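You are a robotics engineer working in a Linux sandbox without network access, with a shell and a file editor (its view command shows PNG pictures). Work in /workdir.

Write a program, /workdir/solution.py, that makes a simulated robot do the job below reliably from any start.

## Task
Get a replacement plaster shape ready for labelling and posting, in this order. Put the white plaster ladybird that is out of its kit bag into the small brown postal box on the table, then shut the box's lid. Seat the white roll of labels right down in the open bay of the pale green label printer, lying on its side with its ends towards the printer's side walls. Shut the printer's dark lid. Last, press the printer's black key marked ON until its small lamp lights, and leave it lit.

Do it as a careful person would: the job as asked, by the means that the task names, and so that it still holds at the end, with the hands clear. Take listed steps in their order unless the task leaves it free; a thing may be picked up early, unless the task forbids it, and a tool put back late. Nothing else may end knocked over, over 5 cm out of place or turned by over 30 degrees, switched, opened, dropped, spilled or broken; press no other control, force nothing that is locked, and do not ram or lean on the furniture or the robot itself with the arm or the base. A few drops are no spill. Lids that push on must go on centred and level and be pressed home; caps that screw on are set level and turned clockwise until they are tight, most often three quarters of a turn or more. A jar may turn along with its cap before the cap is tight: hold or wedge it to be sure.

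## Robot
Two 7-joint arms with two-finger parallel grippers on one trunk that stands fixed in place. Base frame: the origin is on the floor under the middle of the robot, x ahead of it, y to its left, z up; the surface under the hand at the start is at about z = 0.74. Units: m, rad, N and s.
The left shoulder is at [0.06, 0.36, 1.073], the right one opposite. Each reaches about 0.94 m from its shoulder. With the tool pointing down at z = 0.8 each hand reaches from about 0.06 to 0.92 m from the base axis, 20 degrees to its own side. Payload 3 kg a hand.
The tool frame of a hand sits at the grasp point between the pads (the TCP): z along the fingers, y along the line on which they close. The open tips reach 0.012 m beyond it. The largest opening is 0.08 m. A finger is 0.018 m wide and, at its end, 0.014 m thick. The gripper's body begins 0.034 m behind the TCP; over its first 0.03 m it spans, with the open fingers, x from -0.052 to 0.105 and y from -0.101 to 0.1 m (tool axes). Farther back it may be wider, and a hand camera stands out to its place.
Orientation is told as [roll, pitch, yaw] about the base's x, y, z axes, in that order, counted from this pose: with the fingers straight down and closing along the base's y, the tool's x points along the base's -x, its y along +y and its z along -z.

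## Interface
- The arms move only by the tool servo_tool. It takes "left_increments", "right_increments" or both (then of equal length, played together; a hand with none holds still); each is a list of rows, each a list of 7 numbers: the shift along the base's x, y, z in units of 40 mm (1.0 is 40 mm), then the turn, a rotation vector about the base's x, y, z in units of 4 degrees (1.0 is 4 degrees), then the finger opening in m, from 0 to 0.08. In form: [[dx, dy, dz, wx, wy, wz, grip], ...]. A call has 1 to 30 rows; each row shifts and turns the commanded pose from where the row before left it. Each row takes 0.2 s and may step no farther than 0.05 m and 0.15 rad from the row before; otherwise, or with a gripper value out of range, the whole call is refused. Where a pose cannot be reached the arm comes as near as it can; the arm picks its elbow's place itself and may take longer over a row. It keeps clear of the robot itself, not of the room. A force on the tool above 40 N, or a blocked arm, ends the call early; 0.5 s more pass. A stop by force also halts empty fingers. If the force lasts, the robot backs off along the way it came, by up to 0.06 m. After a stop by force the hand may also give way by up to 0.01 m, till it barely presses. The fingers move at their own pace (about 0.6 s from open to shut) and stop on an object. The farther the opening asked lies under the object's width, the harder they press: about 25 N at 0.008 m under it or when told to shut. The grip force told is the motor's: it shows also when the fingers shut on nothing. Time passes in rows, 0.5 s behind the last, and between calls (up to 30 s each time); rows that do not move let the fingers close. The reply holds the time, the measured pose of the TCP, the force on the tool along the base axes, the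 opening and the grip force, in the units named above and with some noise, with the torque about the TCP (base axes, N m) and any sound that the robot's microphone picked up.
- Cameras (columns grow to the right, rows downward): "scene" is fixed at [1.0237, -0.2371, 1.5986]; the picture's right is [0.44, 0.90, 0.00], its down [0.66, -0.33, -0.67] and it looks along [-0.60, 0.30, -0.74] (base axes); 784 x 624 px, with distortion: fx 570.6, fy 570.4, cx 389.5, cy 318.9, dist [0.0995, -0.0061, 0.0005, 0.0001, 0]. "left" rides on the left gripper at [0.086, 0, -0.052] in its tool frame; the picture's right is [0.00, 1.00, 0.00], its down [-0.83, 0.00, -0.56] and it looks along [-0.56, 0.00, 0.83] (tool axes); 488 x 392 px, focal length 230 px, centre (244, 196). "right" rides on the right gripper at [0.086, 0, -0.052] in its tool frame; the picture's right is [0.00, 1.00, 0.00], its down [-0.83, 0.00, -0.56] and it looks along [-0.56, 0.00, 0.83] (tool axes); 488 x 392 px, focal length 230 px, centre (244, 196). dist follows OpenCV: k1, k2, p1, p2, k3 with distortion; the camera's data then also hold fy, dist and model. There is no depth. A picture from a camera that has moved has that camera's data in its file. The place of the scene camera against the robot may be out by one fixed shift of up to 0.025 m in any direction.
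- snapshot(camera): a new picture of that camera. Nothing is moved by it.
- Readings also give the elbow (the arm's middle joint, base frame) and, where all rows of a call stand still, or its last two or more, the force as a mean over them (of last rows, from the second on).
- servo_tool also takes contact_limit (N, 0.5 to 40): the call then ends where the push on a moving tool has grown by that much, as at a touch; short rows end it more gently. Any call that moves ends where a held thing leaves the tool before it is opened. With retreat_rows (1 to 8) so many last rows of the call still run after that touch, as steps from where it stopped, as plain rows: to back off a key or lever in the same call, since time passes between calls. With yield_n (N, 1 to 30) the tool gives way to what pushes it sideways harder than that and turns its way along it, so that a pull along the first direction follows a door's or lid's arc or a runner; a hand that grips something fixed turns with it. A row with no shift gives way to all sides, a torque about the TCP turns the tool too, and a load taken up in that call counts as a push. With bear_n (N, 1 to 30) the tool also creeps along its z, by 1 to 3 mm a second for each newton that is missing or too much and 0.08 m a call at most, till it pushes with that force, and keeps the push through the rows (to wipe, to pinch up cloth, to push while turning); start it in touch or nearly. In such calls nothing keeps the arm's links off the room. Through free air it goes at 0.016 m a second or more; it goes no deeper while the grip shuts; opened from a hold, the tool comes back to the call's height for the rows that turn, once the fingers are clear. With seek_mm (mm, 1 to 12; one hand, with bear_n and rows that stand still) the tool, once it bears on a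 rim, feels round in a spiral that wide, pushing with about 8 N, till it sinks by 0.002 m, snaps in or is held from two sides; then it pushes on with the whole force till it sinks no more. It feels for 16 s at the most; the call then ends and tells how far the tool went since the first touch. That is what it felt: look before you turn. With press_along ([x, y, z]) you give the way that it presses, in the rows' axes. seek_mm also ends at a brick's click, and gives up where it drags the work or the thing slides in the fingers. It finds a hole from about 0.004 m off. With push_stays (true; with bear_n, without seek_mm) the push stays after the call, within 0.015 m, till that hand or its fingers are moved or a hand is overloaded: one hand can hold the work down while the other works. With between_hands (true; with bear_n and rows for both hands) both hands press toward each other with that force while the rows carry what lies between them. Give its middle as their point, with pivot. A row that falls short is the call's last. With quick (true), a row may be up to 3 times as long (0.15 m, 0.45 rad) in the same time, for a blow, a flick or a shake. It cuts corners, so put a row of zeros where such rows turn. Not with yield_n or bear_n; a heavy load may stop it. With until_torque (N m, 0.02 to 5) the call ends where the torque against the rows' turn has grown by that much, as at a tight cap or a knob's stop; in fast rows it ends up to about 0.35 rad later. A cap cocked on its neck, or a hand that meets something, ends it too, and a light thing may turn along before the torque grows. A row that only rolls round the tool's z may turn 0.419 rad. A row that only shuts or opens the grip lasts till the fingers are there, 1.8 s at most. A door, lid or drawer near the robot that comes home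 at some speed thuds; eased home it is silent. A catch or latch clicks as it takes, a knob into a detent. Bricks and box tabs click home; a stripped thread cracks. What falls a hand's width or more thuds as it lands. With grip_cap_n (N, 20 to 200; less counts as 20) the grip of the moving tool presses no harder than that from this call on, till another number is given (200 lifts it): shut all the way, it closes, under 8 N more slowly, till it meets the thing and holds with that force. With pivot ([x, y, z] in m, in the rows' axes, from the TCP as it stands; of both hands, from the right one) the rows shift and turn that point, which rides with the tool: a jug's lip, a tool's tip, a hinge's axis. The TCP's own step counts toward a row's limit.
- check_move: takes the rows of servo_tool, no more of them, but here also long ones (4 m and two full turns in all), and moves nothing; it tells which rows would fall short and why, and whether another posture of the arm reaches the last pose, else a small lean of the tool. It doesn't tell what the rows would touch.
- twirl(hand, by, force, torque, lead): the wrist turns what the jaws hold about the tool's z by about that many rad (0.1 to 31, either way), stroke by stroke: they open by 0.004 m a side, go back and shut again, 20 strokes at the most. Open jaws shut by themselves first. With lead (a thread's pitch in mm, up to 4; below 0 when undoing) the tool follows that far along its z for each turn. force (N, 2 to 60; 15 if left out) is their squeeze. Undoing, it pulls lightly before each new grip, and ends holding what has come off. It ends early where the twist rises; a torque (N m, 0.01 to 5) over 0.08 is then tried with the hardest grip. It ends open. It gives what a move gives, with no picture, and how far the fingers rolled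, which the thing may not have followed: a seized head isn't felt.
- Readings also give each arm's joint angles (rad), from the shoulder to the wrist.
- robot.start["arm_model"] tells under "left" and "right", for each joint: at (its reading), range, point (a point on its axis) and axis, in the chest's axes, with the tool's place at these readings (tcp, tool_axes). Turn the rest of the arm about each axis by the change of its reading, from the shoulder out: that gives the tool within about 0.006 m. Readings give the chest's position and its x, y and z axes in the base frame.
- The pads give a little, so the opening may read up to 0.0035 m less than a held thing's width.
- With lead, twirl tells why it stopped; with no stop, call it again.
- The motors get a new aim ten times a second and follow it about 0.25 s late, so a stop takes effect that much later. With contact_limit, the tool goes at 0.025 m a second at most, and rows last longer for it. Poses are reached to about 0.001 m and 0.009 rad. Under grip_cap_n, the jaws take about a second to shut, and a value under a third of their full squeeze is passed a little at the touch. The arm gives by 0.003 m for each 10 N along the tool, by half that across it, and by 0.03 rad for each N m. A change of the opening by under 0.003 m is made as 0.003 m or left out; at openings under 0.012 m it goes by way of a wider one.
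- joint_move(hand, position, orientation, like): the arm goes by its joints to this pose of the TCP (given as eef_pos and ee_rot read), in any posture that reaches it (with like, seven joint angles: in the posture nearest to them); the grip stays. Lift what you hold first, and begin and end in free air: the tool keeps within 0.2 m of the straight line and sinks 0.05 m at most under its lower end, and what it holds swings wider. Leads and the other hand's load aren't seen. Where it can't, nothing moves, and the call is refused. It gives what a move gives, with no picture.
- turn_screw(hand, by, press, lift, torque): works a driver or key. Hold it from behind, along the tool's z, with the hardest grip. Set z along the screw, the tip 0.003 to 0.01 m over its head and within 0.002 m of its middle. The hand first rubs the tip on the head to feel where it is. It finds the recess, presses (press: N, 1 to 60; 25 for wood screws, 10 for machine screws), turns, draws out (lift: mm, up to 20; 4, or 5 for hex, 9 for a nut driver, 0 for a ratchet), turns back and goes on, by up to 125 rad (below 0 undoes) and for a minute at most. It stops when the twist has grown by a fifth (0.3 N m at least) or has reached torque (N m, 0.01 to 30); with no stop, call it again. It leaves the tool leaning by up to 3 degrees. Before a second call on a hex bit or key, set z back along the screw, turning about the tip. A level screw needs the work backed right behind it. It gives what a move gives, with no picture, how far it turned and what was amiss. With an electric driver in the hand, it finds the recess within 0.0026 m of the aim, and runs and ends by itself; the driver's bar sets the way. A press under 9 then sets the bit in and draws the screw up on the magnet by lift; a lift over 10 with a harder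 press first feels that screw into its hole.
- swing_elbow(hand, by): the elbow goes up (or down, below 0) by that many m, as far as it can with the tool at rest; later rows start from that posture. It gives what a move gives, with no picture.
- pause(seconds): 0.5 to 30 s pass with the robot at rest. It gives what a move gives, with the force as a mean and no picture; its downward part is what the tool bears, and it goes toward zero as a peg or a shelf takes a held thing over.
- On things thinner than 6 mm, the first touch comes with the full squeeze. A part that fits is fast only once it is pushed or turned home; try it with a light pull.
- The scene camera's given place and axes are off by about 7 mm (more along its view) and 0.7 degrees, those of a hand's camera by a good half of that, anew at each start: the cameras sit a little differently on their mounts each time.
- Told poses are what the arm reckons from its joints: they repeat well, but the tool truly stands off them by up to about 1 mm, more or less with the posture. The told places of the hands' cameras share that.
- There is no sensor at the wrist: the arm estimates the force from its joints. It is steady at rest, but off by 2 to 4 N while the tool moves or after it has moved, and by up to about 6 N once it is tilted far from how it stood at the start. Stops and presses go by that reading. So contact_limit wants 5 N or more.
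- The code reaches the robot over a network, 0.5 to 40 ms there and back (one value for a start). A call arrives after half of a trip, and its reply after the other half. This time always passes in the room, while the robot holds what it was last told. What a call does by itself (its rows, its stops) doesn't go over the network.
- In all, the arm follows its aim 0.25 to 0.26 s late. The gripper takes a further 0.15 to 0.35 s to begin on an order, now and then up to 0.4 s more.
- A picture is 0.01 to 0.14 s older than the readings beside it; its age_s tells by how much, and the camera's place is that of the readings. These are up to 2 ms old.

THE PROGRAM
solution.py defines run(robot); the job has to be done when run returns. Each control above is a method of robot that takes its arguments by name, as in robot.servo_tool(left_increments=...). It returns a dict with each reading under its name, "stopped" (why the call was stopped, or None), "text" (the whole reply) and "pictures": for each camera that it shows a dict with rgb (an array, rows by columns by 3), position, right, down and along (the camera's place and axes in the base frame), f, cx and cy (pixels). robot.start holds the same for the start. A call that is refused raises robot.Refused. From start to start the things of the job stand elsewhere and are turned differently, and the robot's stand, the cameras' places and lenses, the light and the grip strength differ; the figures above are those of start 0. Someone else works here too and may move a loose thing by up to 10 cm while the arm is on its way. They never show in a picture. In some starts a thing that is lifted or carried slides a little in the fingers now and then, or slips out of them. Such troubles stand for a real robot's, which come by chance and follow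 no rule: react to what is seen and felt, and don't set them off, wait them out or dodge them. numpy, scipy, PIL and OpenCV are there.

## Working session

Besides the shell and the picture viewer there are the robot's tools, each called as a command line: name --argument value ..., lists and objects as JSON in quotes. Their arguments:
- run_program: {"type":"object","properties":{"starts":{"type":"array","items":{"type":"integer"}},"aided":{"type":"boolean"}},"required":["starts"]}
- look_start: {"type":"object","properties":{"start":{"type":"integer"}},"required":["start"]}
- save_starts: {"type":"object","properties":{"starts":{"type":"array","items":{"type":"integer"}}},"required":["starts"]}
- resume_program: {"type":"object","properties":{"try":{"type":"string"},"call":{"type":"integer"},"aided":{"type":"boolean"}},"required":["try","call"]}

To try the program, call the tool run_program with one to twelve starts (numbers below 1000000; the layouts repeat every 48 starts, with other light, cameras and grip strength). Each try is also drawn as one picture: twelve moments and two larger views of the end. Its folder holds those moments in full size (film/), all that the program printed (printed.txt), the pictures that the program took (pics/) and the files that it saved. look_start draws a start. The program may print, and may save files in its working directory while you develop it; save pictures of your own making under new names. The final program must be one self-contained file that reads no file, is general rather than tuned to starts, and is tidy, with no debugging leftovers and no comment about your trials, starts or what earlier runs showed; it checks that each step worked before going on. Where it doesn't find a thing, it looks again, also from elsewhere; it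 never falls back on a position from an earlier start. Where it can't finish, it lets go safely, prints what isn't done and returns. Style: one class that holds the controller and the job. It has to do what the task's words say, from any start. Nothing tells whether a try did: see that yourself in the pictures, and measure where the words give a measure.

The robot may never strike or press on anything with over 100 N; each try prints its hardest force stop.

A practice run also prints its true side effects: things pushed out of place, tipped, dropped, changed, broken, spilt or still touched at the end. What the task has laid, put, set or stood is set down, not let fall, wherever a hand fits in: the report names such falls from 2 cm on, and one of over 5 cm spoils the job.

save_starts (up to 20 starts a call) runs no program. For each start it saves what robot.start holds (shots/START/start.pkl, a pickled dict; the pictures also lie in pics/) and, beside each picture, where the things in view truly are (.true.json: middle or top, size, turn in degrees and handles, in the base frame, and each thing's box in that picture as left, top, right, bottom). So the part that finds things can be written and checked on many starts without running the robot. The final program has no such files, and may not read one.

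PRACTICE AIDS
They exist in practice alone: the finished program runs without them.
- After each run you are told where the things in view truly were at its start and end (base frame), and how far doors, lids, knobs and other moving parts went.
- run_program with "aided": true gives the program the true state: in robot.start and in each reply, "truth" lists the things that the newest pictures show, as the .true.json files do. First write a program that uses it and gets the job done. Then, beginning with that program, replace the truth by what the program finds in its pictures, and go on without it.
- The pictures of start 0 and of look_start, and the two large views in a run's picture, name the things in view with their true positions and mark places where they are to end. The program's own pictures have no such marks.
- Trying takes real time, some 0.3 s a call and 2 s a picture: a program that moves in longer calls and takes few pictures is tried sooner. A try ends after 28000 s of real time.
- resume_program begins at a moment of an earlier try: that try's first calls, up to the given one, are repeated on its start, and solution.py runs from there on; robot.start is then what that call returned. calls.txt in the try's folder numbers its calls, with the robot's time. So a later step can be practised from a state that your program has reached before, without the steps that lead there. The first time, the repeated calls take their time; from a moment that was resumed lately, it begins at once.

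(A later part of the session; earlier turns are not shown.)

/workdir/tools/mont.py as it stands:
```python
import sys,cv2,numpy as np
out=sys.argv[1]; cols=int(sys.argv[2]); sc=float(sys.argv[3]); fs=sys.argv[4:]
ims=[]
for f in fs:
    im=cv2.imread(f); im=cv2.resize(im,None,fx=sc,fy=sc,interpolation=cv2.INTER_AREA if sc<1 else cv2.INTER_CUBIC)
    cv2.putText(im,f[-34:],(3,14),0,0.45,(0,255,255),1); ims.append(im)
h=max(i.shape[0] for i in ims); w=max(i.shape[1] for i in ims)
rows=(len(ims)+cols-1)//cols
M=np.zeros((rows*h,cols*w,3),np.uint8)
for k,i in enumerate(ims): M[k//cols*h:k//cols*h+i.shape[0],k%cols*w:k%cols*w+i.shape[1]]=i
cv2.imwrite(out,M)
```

View /workdir/v/m.png

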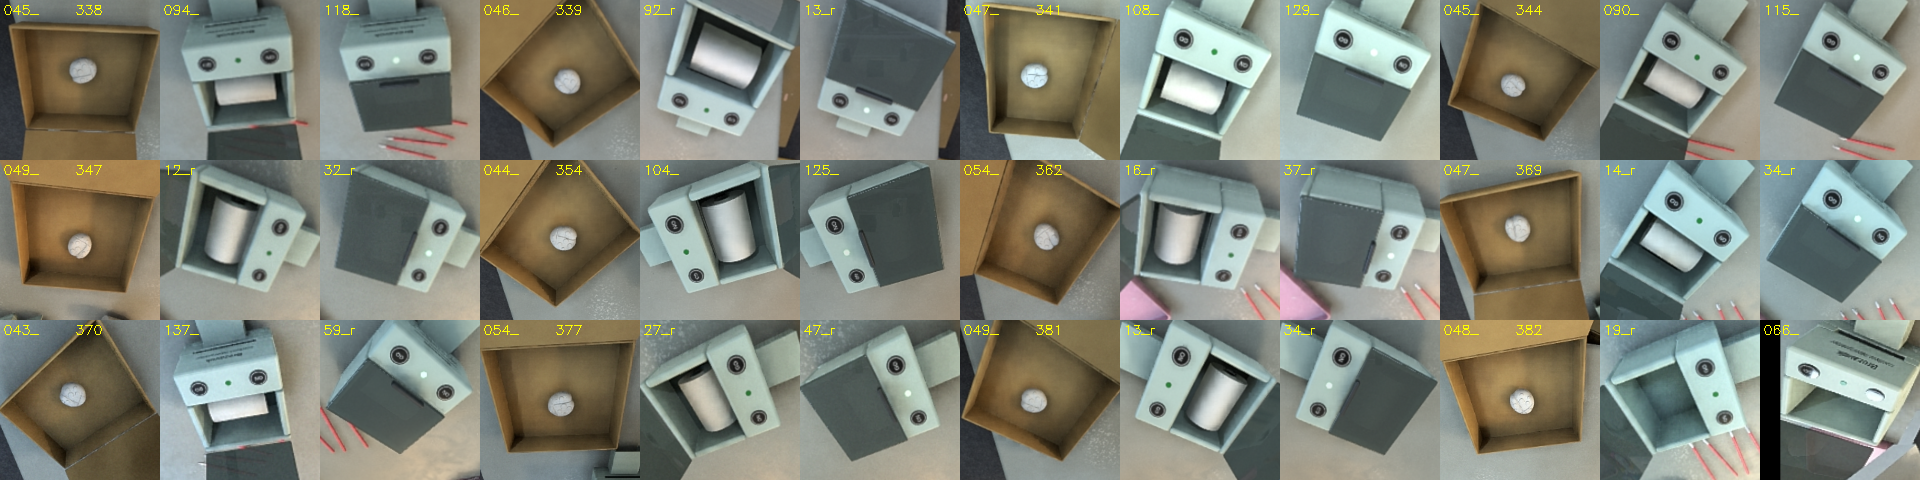

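```bash
cd /workdir && ls runs/032_start382 runs/032_start382/pics/*.png; cat runs/032_start382/calls.txt | cut -c1-200 | tail -60; wc -l solution.py
```

```text
runs/032_start382/pics/000_left.png
runs/032_start382/pics/000_right.png
runs/032_start382/pics/000_scene.png
runs/032_start382/pics/003_right.png
runs/032_start382/pics/006_right.png
runs/032_start382/pics/010_left.png
runs/032_start382/pics/012_left.png
runs/032_start382/pics/015_left.png
runs/032_start382/pics/019_right.png
runs/032_start382/pics/023_left.png
runs/032_start382/pics/025_left.png
runs/032_start382/pics/027_left.png
runs/032_start382/pics/031_left.png
runs/032_start382/pics/037_left.png
runs/032_start382/pics/048_left.png
runs/032_start382/pics/050_left.png
runs/032_start382/pics/052_left.png
runs/032_start382/pics/064_left.png
runs/032_start382/pics/066_left.png
runs/032_start382/pics/069_left.png
runs/032_start382/pics/071_left.png
runs/032_start382/pics/073_left.png
runs/032_start382/pics/075_left.png

runs/032_start382:
calls.txt
film
film.png
pics
printed.txt
solution.py
3 3.3 s snapshot
4 5.4 s servo_tool
5 5.4 s snapshot
6 8.6 s servo_tool
7 11.1 s servo_tool
8 11.1 s snapshot
9 12.9 s servo_tool
10 13.0 s snapshot
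11 40.9 s servo_tool
12 40.9 s snapshot
13 44.6 s servo_tool
14 48.7 s servo_tool
15 48.8 s snapshot
16 53.6 s servo_tool
17 57.0 s servo_tool
18 57.0 s snapshot
19 59.5 s servo_tool
20 59.5 s snapshot
21 61.6 s servo_tool
22 61.6 s snapshot
23 64.2 s servo_tool
24 65.7 s servo_tool
25 65.7 s snapshot
26 67.6 s servo_tool
27 68.5 s servo_tool
28 76.0 s servo_tool
29 78.5 s servo_tool
30 78.5 s snapshot
31 79.5 s servo_tool
32 82.4 s servo_tool
33 85.5 s servo_tool
34 86.4 s servo_tool
35 87.5 s servo_tool
36 89.4 s servo_tool
37 94.5 s servo_tool
38 94.6 s snapshot
39 95.7 s servo_tool
40 95.8 s snapshot
41 98.2 s servo_tool
42 98.2 s snapshot
43 100.6 s servo_tool
44 107.2 s servo_tool
45 109.5 s servo_tool
46 111.6 s servo_tool
47 112.6 s servo_tool
48 115.4 s servo_tool
49 116.5 s servo_tool
50 118.1 s servo_tool
51 118.1 s snapshot
52 120.6 s servo_tool
53 120.7 s snapshot
54 124.4 s servo_tool
55 124.4 s snapshot
56 125.9 s pause
57 125.9 s snapshot
58 128.8 s servo_tool
59 128.9 s snapshot
60 130.3 s pause
61 130.3 s snapshot
62 135.1 s servo_tool
1538 solution.py
```

```bash
cd /workdir; export OMP_NUM_THREADS=1 OPENBLAS_NUM_THREADS=1; P=runs/032_start382/pics; python3 tools/mont.py v/m.png 3 1 $P/064_left.png $P/066_left.png $P/069_left.png $P/071_left.png $P/073_left.png $P/075_left.png; cat part_job.py
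```

```text
class Job:
    """Controls the two arms and does the job."""

    def __init__(self, robot):
        self.robot = robot
        self.reading = robot.start
        self.grip = {hand: float(np.clip(robot.start[hand + "_width"], 0, OPEN)) for hand in HANDS}
        self.active = "left"
        self.places = {}
        self.lids = {kind: lid.open for kind, lid in LIDS.items()}
        self.overview = []
        self.free_spots, self.clutter = np.zeros((0, 2)), np.zeros((0, 3))
        self.held = None
        self.pad_views = {hand: [] for hand in HANDS}
        self.mounts = {hand: np.zeros(6) for hand in HANDS}

    # ------------------------------------------------------------- moving
    def pose(self, hand):
        position = np.array(self.reading[hand + "_eef_pos"])
        axes = Rotation.from_euler("xyz", self.reading[hand + "_ee_rot"]).as_matrix() @ FINGERS_DOWN
        bearing = position - SHOULDER[hand]
        last_joint = self.reading[hand + "_joint angles"][6] * (1 if hand == "left" else -1)
        return tool_pose(position, axes, np.arctan2(bearing[1], bearing[0]) + last_joint)

    def width(self, hand):
        return self.reading[hand + "_width"]

    def rows(self, hand, poses):
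        rows = []
        for a, b in zip(poses, poses[1:]):
            swing = Rotation.from_matrix(tool_axes(b) @ tool_axes(a).T).as_rotvec()
            rows.append([*((b[:3] - a[:3]) / 0.04).tolist(), *(swing / DEG / 4).tolist(), self.grip[hand]])
        return rows

    def play(self, hand, rows, **options):
        """Play the rows; returns why they were stopped, or None."""
        for first in range(0, len(rows), 30):
            self.reading = self.robot.servo_tool(**{hand + "_increments": rows[first:first + 30]}, **options)
            if self.reading["stopped"]:
                return self.reading["stopped"]
        return None

    def move(self, hand, poses, step=FREE, **options):
        """Move along straight lines through the poses; returns why the move was stopped, or None."""
        start = self.pose(hand)
        path = between([start, *poses], step, 0.13 if step >= FREE else 0.09)
        return self.play(hand, self.rows(hand, [start, *path]), **options)

    def arrived(self, hand, pose, tolerance=0.004):
        error = self.pose(hand) - pose
        return np.linalg.norm(error[:3]) < tolerance and np.linalg.norm([wrap(error[3]), *error[4:]]) < 0.05

    def set_grip(self, hand, opening):
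        self.grip[hand] = opening
        self.play(hand, [[0, 0, 0, 0, 0, 0, opening]])

    def touch(self, hand, pose, beyond, force):
        """Creep down through the pose until something is met; returns the tool's height above the pose."""
        if not self.move(hand, [raised(pose, 0.005)], NEAR, contact_limit=force):
            self.move(hand, [raised(pose, -beyond)], CREEP, contact_limit=force)
        return self.pose(hand)[2] - pose[2]

    def park(self, hand):
        if not self.arrived(hand, REST[hand], 0.02):
            self.travel(hand, REST[hand])

    def use(self, hand, opening):
        """Get the other arm out of this one's way, and set the opening that the fingers take as they move."""
        self.park(HANDS[1 - HANDS.index(hand)])
        self.active, self.grip[hand] = hand, opening

    def travel(self, hand, goal):
        """Go up, across and down to the goal; says whether the tool got there."""
        load = self.held if self.held and self.held.hand == hand else None
        stopped = self.move(hand, self.plan_route(hand, goal, load), LOADED if load else FREE)
        if not stopped and not self.arrived(hand, goal):
            self.move(hand, [goal], LOADED)
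        return not stopped and self.arrived(hand, goal, 0.01)

    # ----------------------------------------------------------- planning
    def solids(self, kind, with_lid=True):
        """Where the parts of the box or the printer are."""
        return solids_of(kind, self.places[kind], self.lids[kind] if with_lid else None)

    def obstacles(self, without=None):
        """Points on the things that are known to stand on the table."""
        points = [np.zeros((0, 3))]
        for kind, place in self.places.items():
            if kind != without:
                points.append(surface(self.solids(kind), 0.009) if kind in BODIES else hull_at(kind, place))
        return np.vstack(points)

    def is_bare(self, spot):
        return (np.linalg.norm(self.free_spots - spot[:2], axis=1) < 0.035).any()

    def ways_for(self, load, start, goal):
        """Ways for a load, straight or with a bend, each with a cost for passing over things or near the table's edge.

        The roll may finish its turn beside the goal and come in endwise.
        """
        outline = cv2.convexHull(np.vstack([self.free_spots, start[:2], goal[:2]]).astype(np.float32))
        ends, things = [[goal]], self.solids("printer")
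        if load.kind == "roll":
            ends += [[shifted(goal, side * turn(goal[3])[:, 1]), goal] for side in (0.1, -0.1)]
            things += self.solids("box")
        for end in ends:
            aside = unit(np.cross(UP, end[0][:3] - start[:3]))
            bends = [shifted(start + share * (end[0] - start), offset * aside)
                     for share in (0.3, 0.7) for offset in np.arange(-0.25, 0.26, 0.05)]
            for way in [[start, *end]] + [[start, bend, *end] for bend in bends if self.is_bare(bend)]:
                below = np.array([origin_of(pose) for pose in between(way, 0.01, 0.045)])
                inside = np.array([cv2.pointPolygonTest(outline, point[:2].tolist(), True) for point in below])
                risk = 0.005 * np.sum((gap_to(below, things) < 0.03) + ramp(inside, 0.04, -0.06) ** 2)
                yield way, risk + 0.2 * np.linalg.norm(np.diff(way, axis=0)[:, :2], axis=1).sum()

    def routes_for(self, load, start, goal):
        """Routes for a load at all heights.  Where a fall could take it out of reach, it rather stays low."""
        heights = load.pose[2] + np.arange(0.02, 0.27, 0.015)
        for way, cost in self.ways_for(load, start, goal):
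            leads = [[]]
            if len(way) > 2 and start[2] < heights[0] and remoteness(start) > 0:
                leads.append([raised(pose, heights[0] - pose[2]) for pose in way[:2]])
            for lead, height in itertools.product(leads, heights):
                corners = lead + [at_least(pose, height) for pose in way[bool(lead):]]
                path = np.array(between([start, *corners, goal], LOADED, 0.09))
                risk = 0.015 * remoteness(path) @ ramp(path[:, 2] - heights[0], 0, 0.03)
                yield SimpleNamespace(corners=corners, cost=cost + height + risk + 0.005 * len(corners))

    def plan_route(self, hand, goal, load):
        """The corners of a low way to the goal that keeps clear of everything."""
        start = self.pose(hand)
        points = self.obstacles(without=load and load.kind)
        if load:
            solids, routes = PALM + fingers(OPEN) + [load.solid], self.routes_for(load, start, goal)
            points = np.vstack([points, self.clutter[np.linalg.norm(self.clutter[:, :2] - start[:2], axis=1) > 0.08]])
        else:
            solids = PALM + fingers(self.grip[hand])
            routes = [SimpleNamespace(corners=[at_least(start, height), at_least(goal, height)], cost=height)
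                      for height in TABLE + TIP + np.arange(0.05, 0.27, 0.015)]

        @functools.lru_cache(None)
        def clear(leg):
            poses = between(np.array(leg), 0.015, 0.15)
            if leg[1][:2] == tuple(goal[:2]):
                poses.pop()
            elif self.strain(hand, poses[-1:], solids, points) > 1:
                return False
            return all(clearance(hand, pose, solids, points) > 0.018 for pose in poses[::-1])

        def blocked(route):
            corners = [tuple(pose) for pose in route.corners]
            return 0 if all(map(clear, zip(corners, corners[1:]))) else np.inf

        route = cheapest(routes, blocked)
        path = [start, *(route.corners if route else [at_least(pose, TABLE + 0.29) for pose in (start, goal)]), goal]
        return [b for a, b in zip(path, path[1:]) if np.abs(b - a).max() > 1e-3] or [goal]

    def options(self, hands, position, axes, cost, **more):
        """An option for each way in which one of the hands can take a pose."""
        out = []
        for hand in hands:
            if np.linalg.norm(position - 0.207 * axes[:, 2] - SHOULDER[hand]) > WRIST_REACH + 0.088:
                continue
            for pose in with_turns(hand, position, axes):
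                _, _, reach, twist = arm_shape(hand, pose)
                if reach < WRIST_REACH:
                    effort = np.linalg.norm(pose[4:]) / (10 * DEG) + 0.25 * abs(twist) + 0.6 * (hand != self.active)
                    out.append(SimpleNamespace(hand=hand, pose=pose, cost=cost + effort, **more))
        return out

    @staticmethod
    def strain(hand, poses, solids, points, wanted=0.02):
        """The cost of stretching the arm and of passing near things in these poses; inf if it cannot be done."""
        shapes = [arm_shape(hand, pose) for pose in poses]
        reach = max(shape[2] for shape in shapes)
        low, high = WRIST_TURN[hand]
        if reach > WRIST_REACH or not all(low - 0.1 < shape[3] < high + 0.1 for shape in shapes):
            return np.inf
        gap = wanted
        for pose in poses:
            lowest = pose[2] + (PALM_CORNERS @ tool_axes(pose)[2]).min()
            gap = min(gap, lowest - TABLE, clearance(hand, pose, solids, points))
            if gap < 0.003:
                return np.inf
        return 40 * max(0, reach - 0.675) + 8 * (1 - gap / wanted) ** 2

    @staticmethod
    def way_in(pose, back):
        """The poses passed on the way down to a pose, the last stretch along the fingers."""
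        hover = backed(pose, back)
        return [pose, backed(pose, back / 2), hover] + [raised(hover, h) for h in (0.03, 0.06, 0.09)]

    def plan_view(self, point, height, hands=HANDS, twists=(0, -0.6, 0.6, -1.2, 1.2, -1.8, 1.8)):
        """A pose from which a hand's camera has the point in clear view."""
        points = self.obstacles()
        walls = [part for kind in BODIES if kind in self.places for part in self.solids(kind)]
        marks = point + rings([(0.012, 0.012)], [0.003], 6)
        options = []
        for hand, twist, pull in itertools.product(hands, twists, (0, 0.04, 0.08, 0.12, 0.16, 0.2)):
            outward = unit((point - SHOULDER[hand]) * [1, 1, 0])
            position = (point - pull * outward) * [1, 1, 0] + (TABLE + height) * UP
            axes = nodded(np.arctan2(outward[1], outward[0]) + twist, 0)
            options += self.options([hand], position, axes, 15 * pull)

        def extra_cost(option):
            axes = tool_axes(option.pose)
            eye = option.pose[:3] + axes @ CAMERA_PLACE
            x, y, z = (point - eye) @ axes @ CAMERA_AXES
            if abs(x) > 0.7 * z or not -0.6 * z < y < 0.25 * z:
                return np.inf
            cover = hidden(marks, eye, walls, 0.0).mean()
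            return 6 * cover + self.strain(option.hand, [option.pose], PALM + fingers(OPEN), points)

        return cheapest(options, extra_cost)

    def ladybird_grasps(self):
        place = self.places["ladybird"]
        pad = surface([cuboid(-PAD, PAD, 0, 0, -0.006, TIP)], 0.001)
        options = []
        nods = [*degrees(0, 7, 14, 20), *DEG * np.r_[27, 34, 40, 45]]
        for yaw, nod in itertools.product(np.arange(0, 360, 10) * DEG, nods):
            axes = nodded(yaw, nod)
            spread = pad @ axes.T
            lowest = spread[:, 2].min()
            middle = spread[spread[:, 2] < lowest + 0.007].mean(0)
            position = origin_of(place) - [middle[0], middle[1], lowest - 0.0015]
            options += self.options(HANDS, position, axes, 0, opening=0.056, size=(0.030, 0.039))
        return options

    def roll_end_grasps(self, hands=HANDS):
        """Grasps by the upper edge of the two ends, so that the roll hangs far below the fingertips."""
        place = self.places["roll"]
        options = []
        for side, nod in itertools.product(degrees(90), degrees(0, 8, 16, 24, 32, 40)):
            axes = nodded(place[2] + side, nod)
            position = origin_of(place) + ROLL_RADIUS * UP - ROLL_DEPTH * axes[:, 2]
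            options += self.options(hands, position, axes, 0, opening=OPEN, size=(0.059, 0.067))
        return [] if stands(place) else options

    def roll_top_grasps(self):
        """Grasps across the top of the standing roll; in the bay the fingertips stay just above the rim."""
        place, tips = self.places["roll"], surface(fingers(0), 1.0)
        leans, height = [(nod, 0, 0.007) for nod in np.arange(-36, 13, 6) * DEG], RIM + 0.0012
        if not self.holder_of(place):
            leans += itertools.product(degrees(36, 42, 48), degrees(0, 7, 14), (0.007, 0.0))
            height = ROLL_LENGTH - 0.018
        options = []
        for yaw, (nod, cant, depth) in itertools.product(np.arange(0, 360, 15) * DEG, leans):
            axes = nodded(yaw, nod, cant)
            position = origin_of(place) - axes @ [np.clip(-0.02 * nod, -depth, depth), 0, TIP]
            position[2] = TABLE + height - (tips @ axes[2]).min()
            options += self.options(HANDS, position, axes, abs(cant) / (10 * DEG) + 100 * (0.007 - depth),
                                    opening=0.064 + 0.03 * abs(cant), size=(0.042, 0.055))
        return options

    def roll_moving_grasps(self):
        """Any grasp across the roll or by its ends that is good enough for moving it on the table."""
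        place = self.places["roll"]
        if stands(place):
            return self.roll_top_grasps()
        tips = surface(fingers(0.072), 1.0)
        nods = [*degrees(0, 12, 22, 30), *DEG * np.r_[37, 43, 49]]
        slides = (0, 0.011, 0.017, 0.023, 0.028)
        across = itertools.product((0, np.pi), degrees(0, 10, 19, 28), nods, degrees(0, 7, 13, 19), slides)
        by_ends = itertools.product(degrees(90), degrees(0, 8), nods, degrees(0, 8), [None])
        options = []
        for side, skew, nod, cant, slide in itertools.chain(across, by_ends):
            axes = nodded(place[2] + side + skew, nod, cant)
            cost = (abs(skew) + abs(cant) / 2) / (10 * DEG)
            middle = origin_of(place) + ROLL_RADIUS * UP
            if slide is None:
                options += self.options(HANDS, middle - 0.025 * axes[:, 2], axes, 2 * cost, opening=OPEN,
                                        size=(0.059, 0.072))
            elif (offset := slide + 0.028 * abs(skew)) < 0.029:
                along = turn(place[2])[:, 0]
                position = middle - 0.007 * axes[:, 2] - slide * np.sign(along @ axes[:, 2]) * along
                if position[2] + (tips @ axes[2]).min() > TABLE + 0.002:
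                    options += self.options(HANDS, position, axes, cost + 80 * slide + 700 * max(0, offset - 0.021),
< truncated lines 281-559 >
...               self.travel(hand, tool_pose(position, nodded(-0.2 * side, nod)))
                self.overview.append(self.look(hand))

    def search(self, kind, anew=True):
        """Find a thing anywhere on the table, from more places until it is seen clearly."""
        sightings = []
        for attempt, shift in enumerate((0.0, 0.12, -0.1)):
            if attempt or anew:
                self.survey(shift)
            sightings += filter(None, (self.find(kind, picture) for picture in self.overview))
            if any(sighting.score > SURE for sighting in sightings):
                break
        if not sightings:
            raise RuntimeError(f"the {kind} was not found")
        self.places[kind] = max(sightings, key=lambda sighting: sighting.score).place

    def inspect(self, kind):
        """Look at a thing from close by and note where it is; returns the picture."""
        for attempt in range(4):
            if attempt > 1:
                self.search(kind)
            target = on_table(self.places[kind], VIEW_POINTS[kind])
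            view = attempt != 1 and self.plan_view(target, VIEW_HEIGHTS[kind]) or self.plan_view(target, 0.3)
            if view:
                self.use(view.hand, OPEN)
                self.travel(view.hand, view.pose)
                picture = self.watch(kind, view.hand)
                if picture:
                    return picture
        raise RuntimeError(f"the {kind} could not be seen from close by")

    def watch(self, kind, hand):
        """Measure a thing's place with the hand's camera until it is at rest; returns the picture if it was seen."""
        for _ in range(6):
            picture, before = self.look(hand), self.places[kind]
            sighting = self.find(kind, picture, before)
            if sighting is None:
                return None
            self.places[kind] = sighting.place
            if place_change(kind, before, sighting.place) < 0.005:
                break
            self.reading = self.robot.pause(seconds=0.5)
        return picture

    def recheck(self, kind, hand, pose):
        """Look again before going in: the pose, corrected for what is seen, or None if the thing has been moved."""
        planned, hover, opening = self.places[kind], self.pose(hand), self.grip[hand]
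        unseen = not self.watch(kind, hand) and kind in HULLS
        if unseen:
            self.inspect(kind)
        place = self.places[kind]
        if place_change(kind, planned, place) > 0.008:
            return None
        if unseen:
            self.use(hand, opening)
            if not self.travel(hand, hover):
                return None
        swing = turn(0.0 if kind == "ladybird" else wrap(place[2] - planned[2], np.pi))
        return tool_pose(origin_of(place) + swing @ (pose[:3] - origin_of(planned)), swing @ tool_axes(pose), pose[3])

    def has_moved(self, kind, hand):
        """Whether the hand's camera clearly shows a thing away from its place; if so, the new one is noted."""
        sighting = self.find(kind, self.look(hand), self.places[kind])
        if not sighting or sighting.score < SURE or place_change(kind, self.places[kind], sighting.place) < 0.011:
            return False
        self.places[kind] = sighting.place
        return True

    # ----------------------------------------------------------- handling
    def pick(self, kind, plan):
        """Grasp a thing and lift it a little; says False if plan() finds no grasp."""
        for _ in range(8):
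            grasp = plan()
            if grasp is None:
                return False
            hand = grasp.hand
            self.use(hand, grasp.opening)
            if not self.travel(hand, backed(grasp.pose, HOVER)):
                self.inspect(kind)
                continue
            grasp.pose = self.recheck(kind, hand, grasp.pose)
            if grasp.pose is None:
                continue
            if self.close_on(kind, grasp):
                return True
            self.let_go(hand, grasp.opening)
            if not self.watch(kind, hand):
                self.inspect(kind)
        raise RuntimeError(f"the {kind} could not be picked up")

    def close_on(self, kind, grasp):
        """Go down round the thing, make sure that it is still there, grip and lift; says whether it is held."""
        hand, place = grasp.hand, self.places[kind]
        stopped = (self.move(hand, [backed(grasp.pose, 0.03), backed(grasp.pose, 0.004)], NEAR, contact_limit=7)
                   or self.move(hand, [grasp.pose], CREEP, contact_limit=7))
        if (stopped and not self.arrived(hand, grasp.pose, 0.0025)) or self.has_moved(kind, hand):
            return False
        self.set_grip(hand, 0.0)
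        grasp.kind, grasp.pose, self.held = kind, self.pose(hand), grasp
        points = (hull_at(kind, place) - grasp.pose[:3]) @ tool_axes(grasp.pose)
        grasp.solid = cuboid(*np.c_[points.min(0), points.max(0)].ravel())
        if not grasp.size[0] < self.width(hand) < grasp.size[1]:
            return False
        self.move(hand, [raised(grasp.pose, 0.015)], NEAR)
        return self.holds()

    def holds(self):
        return bool(self.held) and self.width(self.held.hand) > 0.7 * self.held.size[0]

    def still_held(self):
        """If the held thing has slipped out, note that it is to be looked for below the hand."""
        if self.held and not self.holds():
            grasp, self.held = self.held, None
            print(f"The {grasp.kind} slipped out of the fingers.")
            self.places[grasp.kind] = np.array([*self.pose(grasp.hand)[:2], self.places[grasp.kind][2]])
        return bool(self.held)

    def carry(self, goal):
        """Take the held thing to a pose; says whether it is still held."""
        for _ in range(3):
            if self.travel(self.held.hand, goal) or not self.holds():
                return self.still_held()
        raise RuntimeError(f"the hand is held up while it carries the {self.held.kind}")

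    def let_go(self, hand, opening):
        self.set_grip(hand, opening)
        self.held = None
        self.move(hand, [backed(self.pose(hand), HOVER)], NEAR)

    def set_down(self, pose, place):
        """Set the held thing on the table from just above it."""
        grasp = self.held
        self.touch(grasp.hand, pose, 0.004, 6)
        self.let_go(grasp.hand, grasp.opening)
        self.places[grasp.kind] = place

    def lay_down(self, pose, place):
        """Carry the held thing to a place on the table and set it down."""
        if self.carry(raised(pose, 0.015)):
            self.set_down(pose, place)

    def set_into(self, holder, plan):
        """Lower the held thing into the box or the printer and let it go, or else lay it back where it lay."""
        grasp, hollow = self.held, HOLLOWS[holder]
        for _ in range(3):
            goal = plan()
            if goal is None:
                raise RuntimeError(f"the hand cannot reach into the {holder}")
            if not self.carry(raised(goal.pose, hollow.hover)):
                return
            pose = self.recheck(holder, grasp.hand, goal.pose)
            if pose is None:
                continue
            self.move(grasp.hand, [raised(pose, hollow.hover)], NEAR)
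            height = self.touch(grasp.hand, pose, 0.005, 6)
            if not self.still_held():
                return
            if hollow.landing[0] < height < hollow.landing[1]:
                self.move(grasp.hand, [raised(pose, height + 0.001)], CREEP)
                self.let_go(grasp.hand, hollow.opening)
                spot = pose[:2] if holder == "box" else self.places[holder][:2]
                self.places[grasp.kind] = np.array([*spot, self.places[holder][2]])
                return
            self.move(grasp.hand, [raised(pose, hollow.hover)], NEAR)
            break
        self.lay_down(grasp.pose, self.places[grasp.kind])
        self.inspect(holder)

    def drag(self, kind, next_grasp):
        """Slide a thing that cannot be grasped where it lies, with the closed fingertips on top of it."""
        slide = self.plan_drag(kind, next_grasp)
        if slide is None:
            raise RuntimeError(f"no hand can get at the {kind} where it lies")
        hand, pose = slide.press.hand, slide.press.pose
        self.use(hand, 0.0)
        pose = self.recheck(kind, hand, pose) if self.travel(hand, backed(pose, HOVER)) else None
        if pose is None:
            return
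        stopped = self.move(hand, [raised(pose, 0.012)], NEAR, contact_limit=7)
        if not stopped and self.touch(hand, pose, 0.004, 7) < 0.005:
            start = self.pose(hand)
            path = [start] * 4 + between([start, shifted(start, slide.shift)], NEAR / 2, 1)
            self.play(hand, self.rows(hand, path), bear_n=8, press_along=[0, 0, -1])
            self.places[kind] = slide.place
        clear = raised(self.pose(hand), 0.008)
        self.move(hand, [clear, backed(clear, HOVER)], NEAR)

    def move_roll(self, next_grasp):
        """Lay the roll elsewhere on the table, so that next_grasp() finds one.

        If only one end of it is within reach, it is not carried but drawn nearer, until its middle is.
        """
        def plan():
            return self.plan_grasp("roll", self.roll_moving_grasps())

        if not self.pick("roll", plan):
            self.drag("roll", plan)
            return
        goal = self.plan_roll_draw(self.held)
        if goal:
            self.set_down(goal.pose, goal.place)
            return
        goal = self.plan_roll_stand(self.held, next_grasp)
        if goal is None:
            raise RuntimeError("there is no free place to lay the roll")
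        self.lay_down(goal.pose, goal.place)

    # ------------------------------------------------------------ the job
    def find_things(self):
        self.survey()
        for kind in ("printer", "box", "roll", "ladybird"):
            self.search(kind, anew=False)
        marks = [self.places[kind][:2] for kind in ("roll", "ladybird")]
        self.free_spots, self.clutter = table_map(self.overview, marks, self.solids_besides(None))
        for kind in BODIES:
            self.gauge_lid(kind, self.inspect(kind))
        self.inspect("roll")

    def pack_ladybird(self):
        def plan():
            return self.plan_grasp("ladybird", self.ladybird_grasps())

        for _ in range(7):
            self.inspect("ladybird")
            if self.holder_of(self.places["ladybird"]) == "box":
                del self.places["ladybird"]
                return
            if self.pick("ladybird", plan):
                self.set_into("box", self.plan_into_box)
            elif self.cost_at("roll", np.zeros(3), plan) == np.inf:
                self.drag("ladybird", plan)
            else:
                self.inspect("roll")
                self.move_roll(plan)
                self.inspect("roll")
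        raise RuntimeError("the ladybird is not in the box")

    def shut_lid(self, kind):
        for _ in range(6):
            self.gauge_lid(kind, self.inspect(kind))
            if self.lids[kind] == 0:
                return
            sweep = self.plan_lid(kind)
            if sweep is None:
                raise RuntimeError(f"no hand can get behind the lid of the {kind}")
            hand, poses = sweep.hand, sweep.poses
            self.use(hand, 0.0)
            if not self.travel(hand, backed(poses[0], 0.04)) or self.has_moved(kind, hand):
                continue
            if not (self.move(hand, poses[:1], NEAR, contact_limit=7) or self.move(hand, poses[1:-3], NEAR)
                    or self.move(hand, poses[-3:-1], NEAR / 2)):
                height = self.touch(hand, poses[-1], 0.006, 10)
                if height > -0.004:
                    self.lids[kind] = height / LIDS[kind].push_radius if height > 0.003 else 0.0
            self.move(hand, [backed(self.pose(hand), 0.05)], LOADED)
        raise RuntimeError(f"the lid of the {kind} is not shut")

    def load_roll(self):
        for _ in range(8):
            self.inspect("roll")
            if self.holder_of(self.places["roll"]) == "printer" and not stands(self.places["roll"]):
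                if abs(wrap(self.places.pop("roll")[2] - self.places["printer"][2], np.pi)) > 25 * DEG:
                    raise RuntimeError("the roll lies askew in the bay")
                return
            ways = [way for way in (self.plan_into_bay(hand) for hand in HANDS) if way]
            if not ways:
                raise RuntimeError("no hand reaches the printer's bay")
            hands = [way.hand for way in ways if way.total < min(other.total for other in ways) + 3]

            def plan():
                return self.plan_grasp("roll", self.roll_end_grasps(hands))

            if self.pick("roll", plan):
                self.set_into("printer", lambda: self.plan_into_bay(self.held.hand))
            else:
                self.move_roll(plan)
        raise RuntimeError("the roll is not in the bay")

    def switch_on(self):
        for force in (8, 8, 10, 12, 15):
            press = self.plan_key()
            if press is None:
                raise RuntimeError("no hand reaches the ON key")
            hand = press.hand
            self.use(hand, 0.0)
            arrived = self.travel(hand, raised(press.pose, 0.04))
            pose = self.recheck("printer", hand, press.pose) if arrived else None
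            if pose is not None:
                self.move(hand, [raised(pose, 0.04)], NEAR)
                self.touch(hand, pose, 0.006, force)
                self.move(hand, [raised(pose, 0.04)], NEAR)
            glow = lamp_glow(self.inspect("printer"), self.places["printer"])
            if glow > LIT:
                return
            if np.isnan(glow):
                raise RuntimeError("the printer's lamp cannot be seen")
        raise RuntimeError("the printer's lamp is not lit")

    def withdraw(self):
        """Put back what is still held, and take both hands clear."""
        if self.still_held():
            grasp = self.held
            self.travel(grasp.hand, raised(grasp.pose, 0.015))
            self.set_down(grasp.pose, self.places[grasp.kind])
        for hand in HANDS:
            self.park(hand)

    def work(self):
        steps = [("find the things", self.find_things),
                 ("put the ladybird into the box", self.pack_ladybird),
                 ("shut the box", lambda: self.shut_lid("box")),
                 ("seat the roll in the printer", self.load_roll),
                 ("shut the printer", lambda: self.shut_lid("printer")),
                 ("switch the printer on", self.switch_on)]
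        try:
            while steps:
                steps[0][1]()
                print("Done:", steps.pop(0)[0])
        except (RuntimeError, self.robot.Refused) as trouble:
            print(f"Stopped: {trouble}. Not done: {'; '.join(name for name, _ in steps)}.")
        self.withdraw()


def run(robot):
    Job(robot).work()
```

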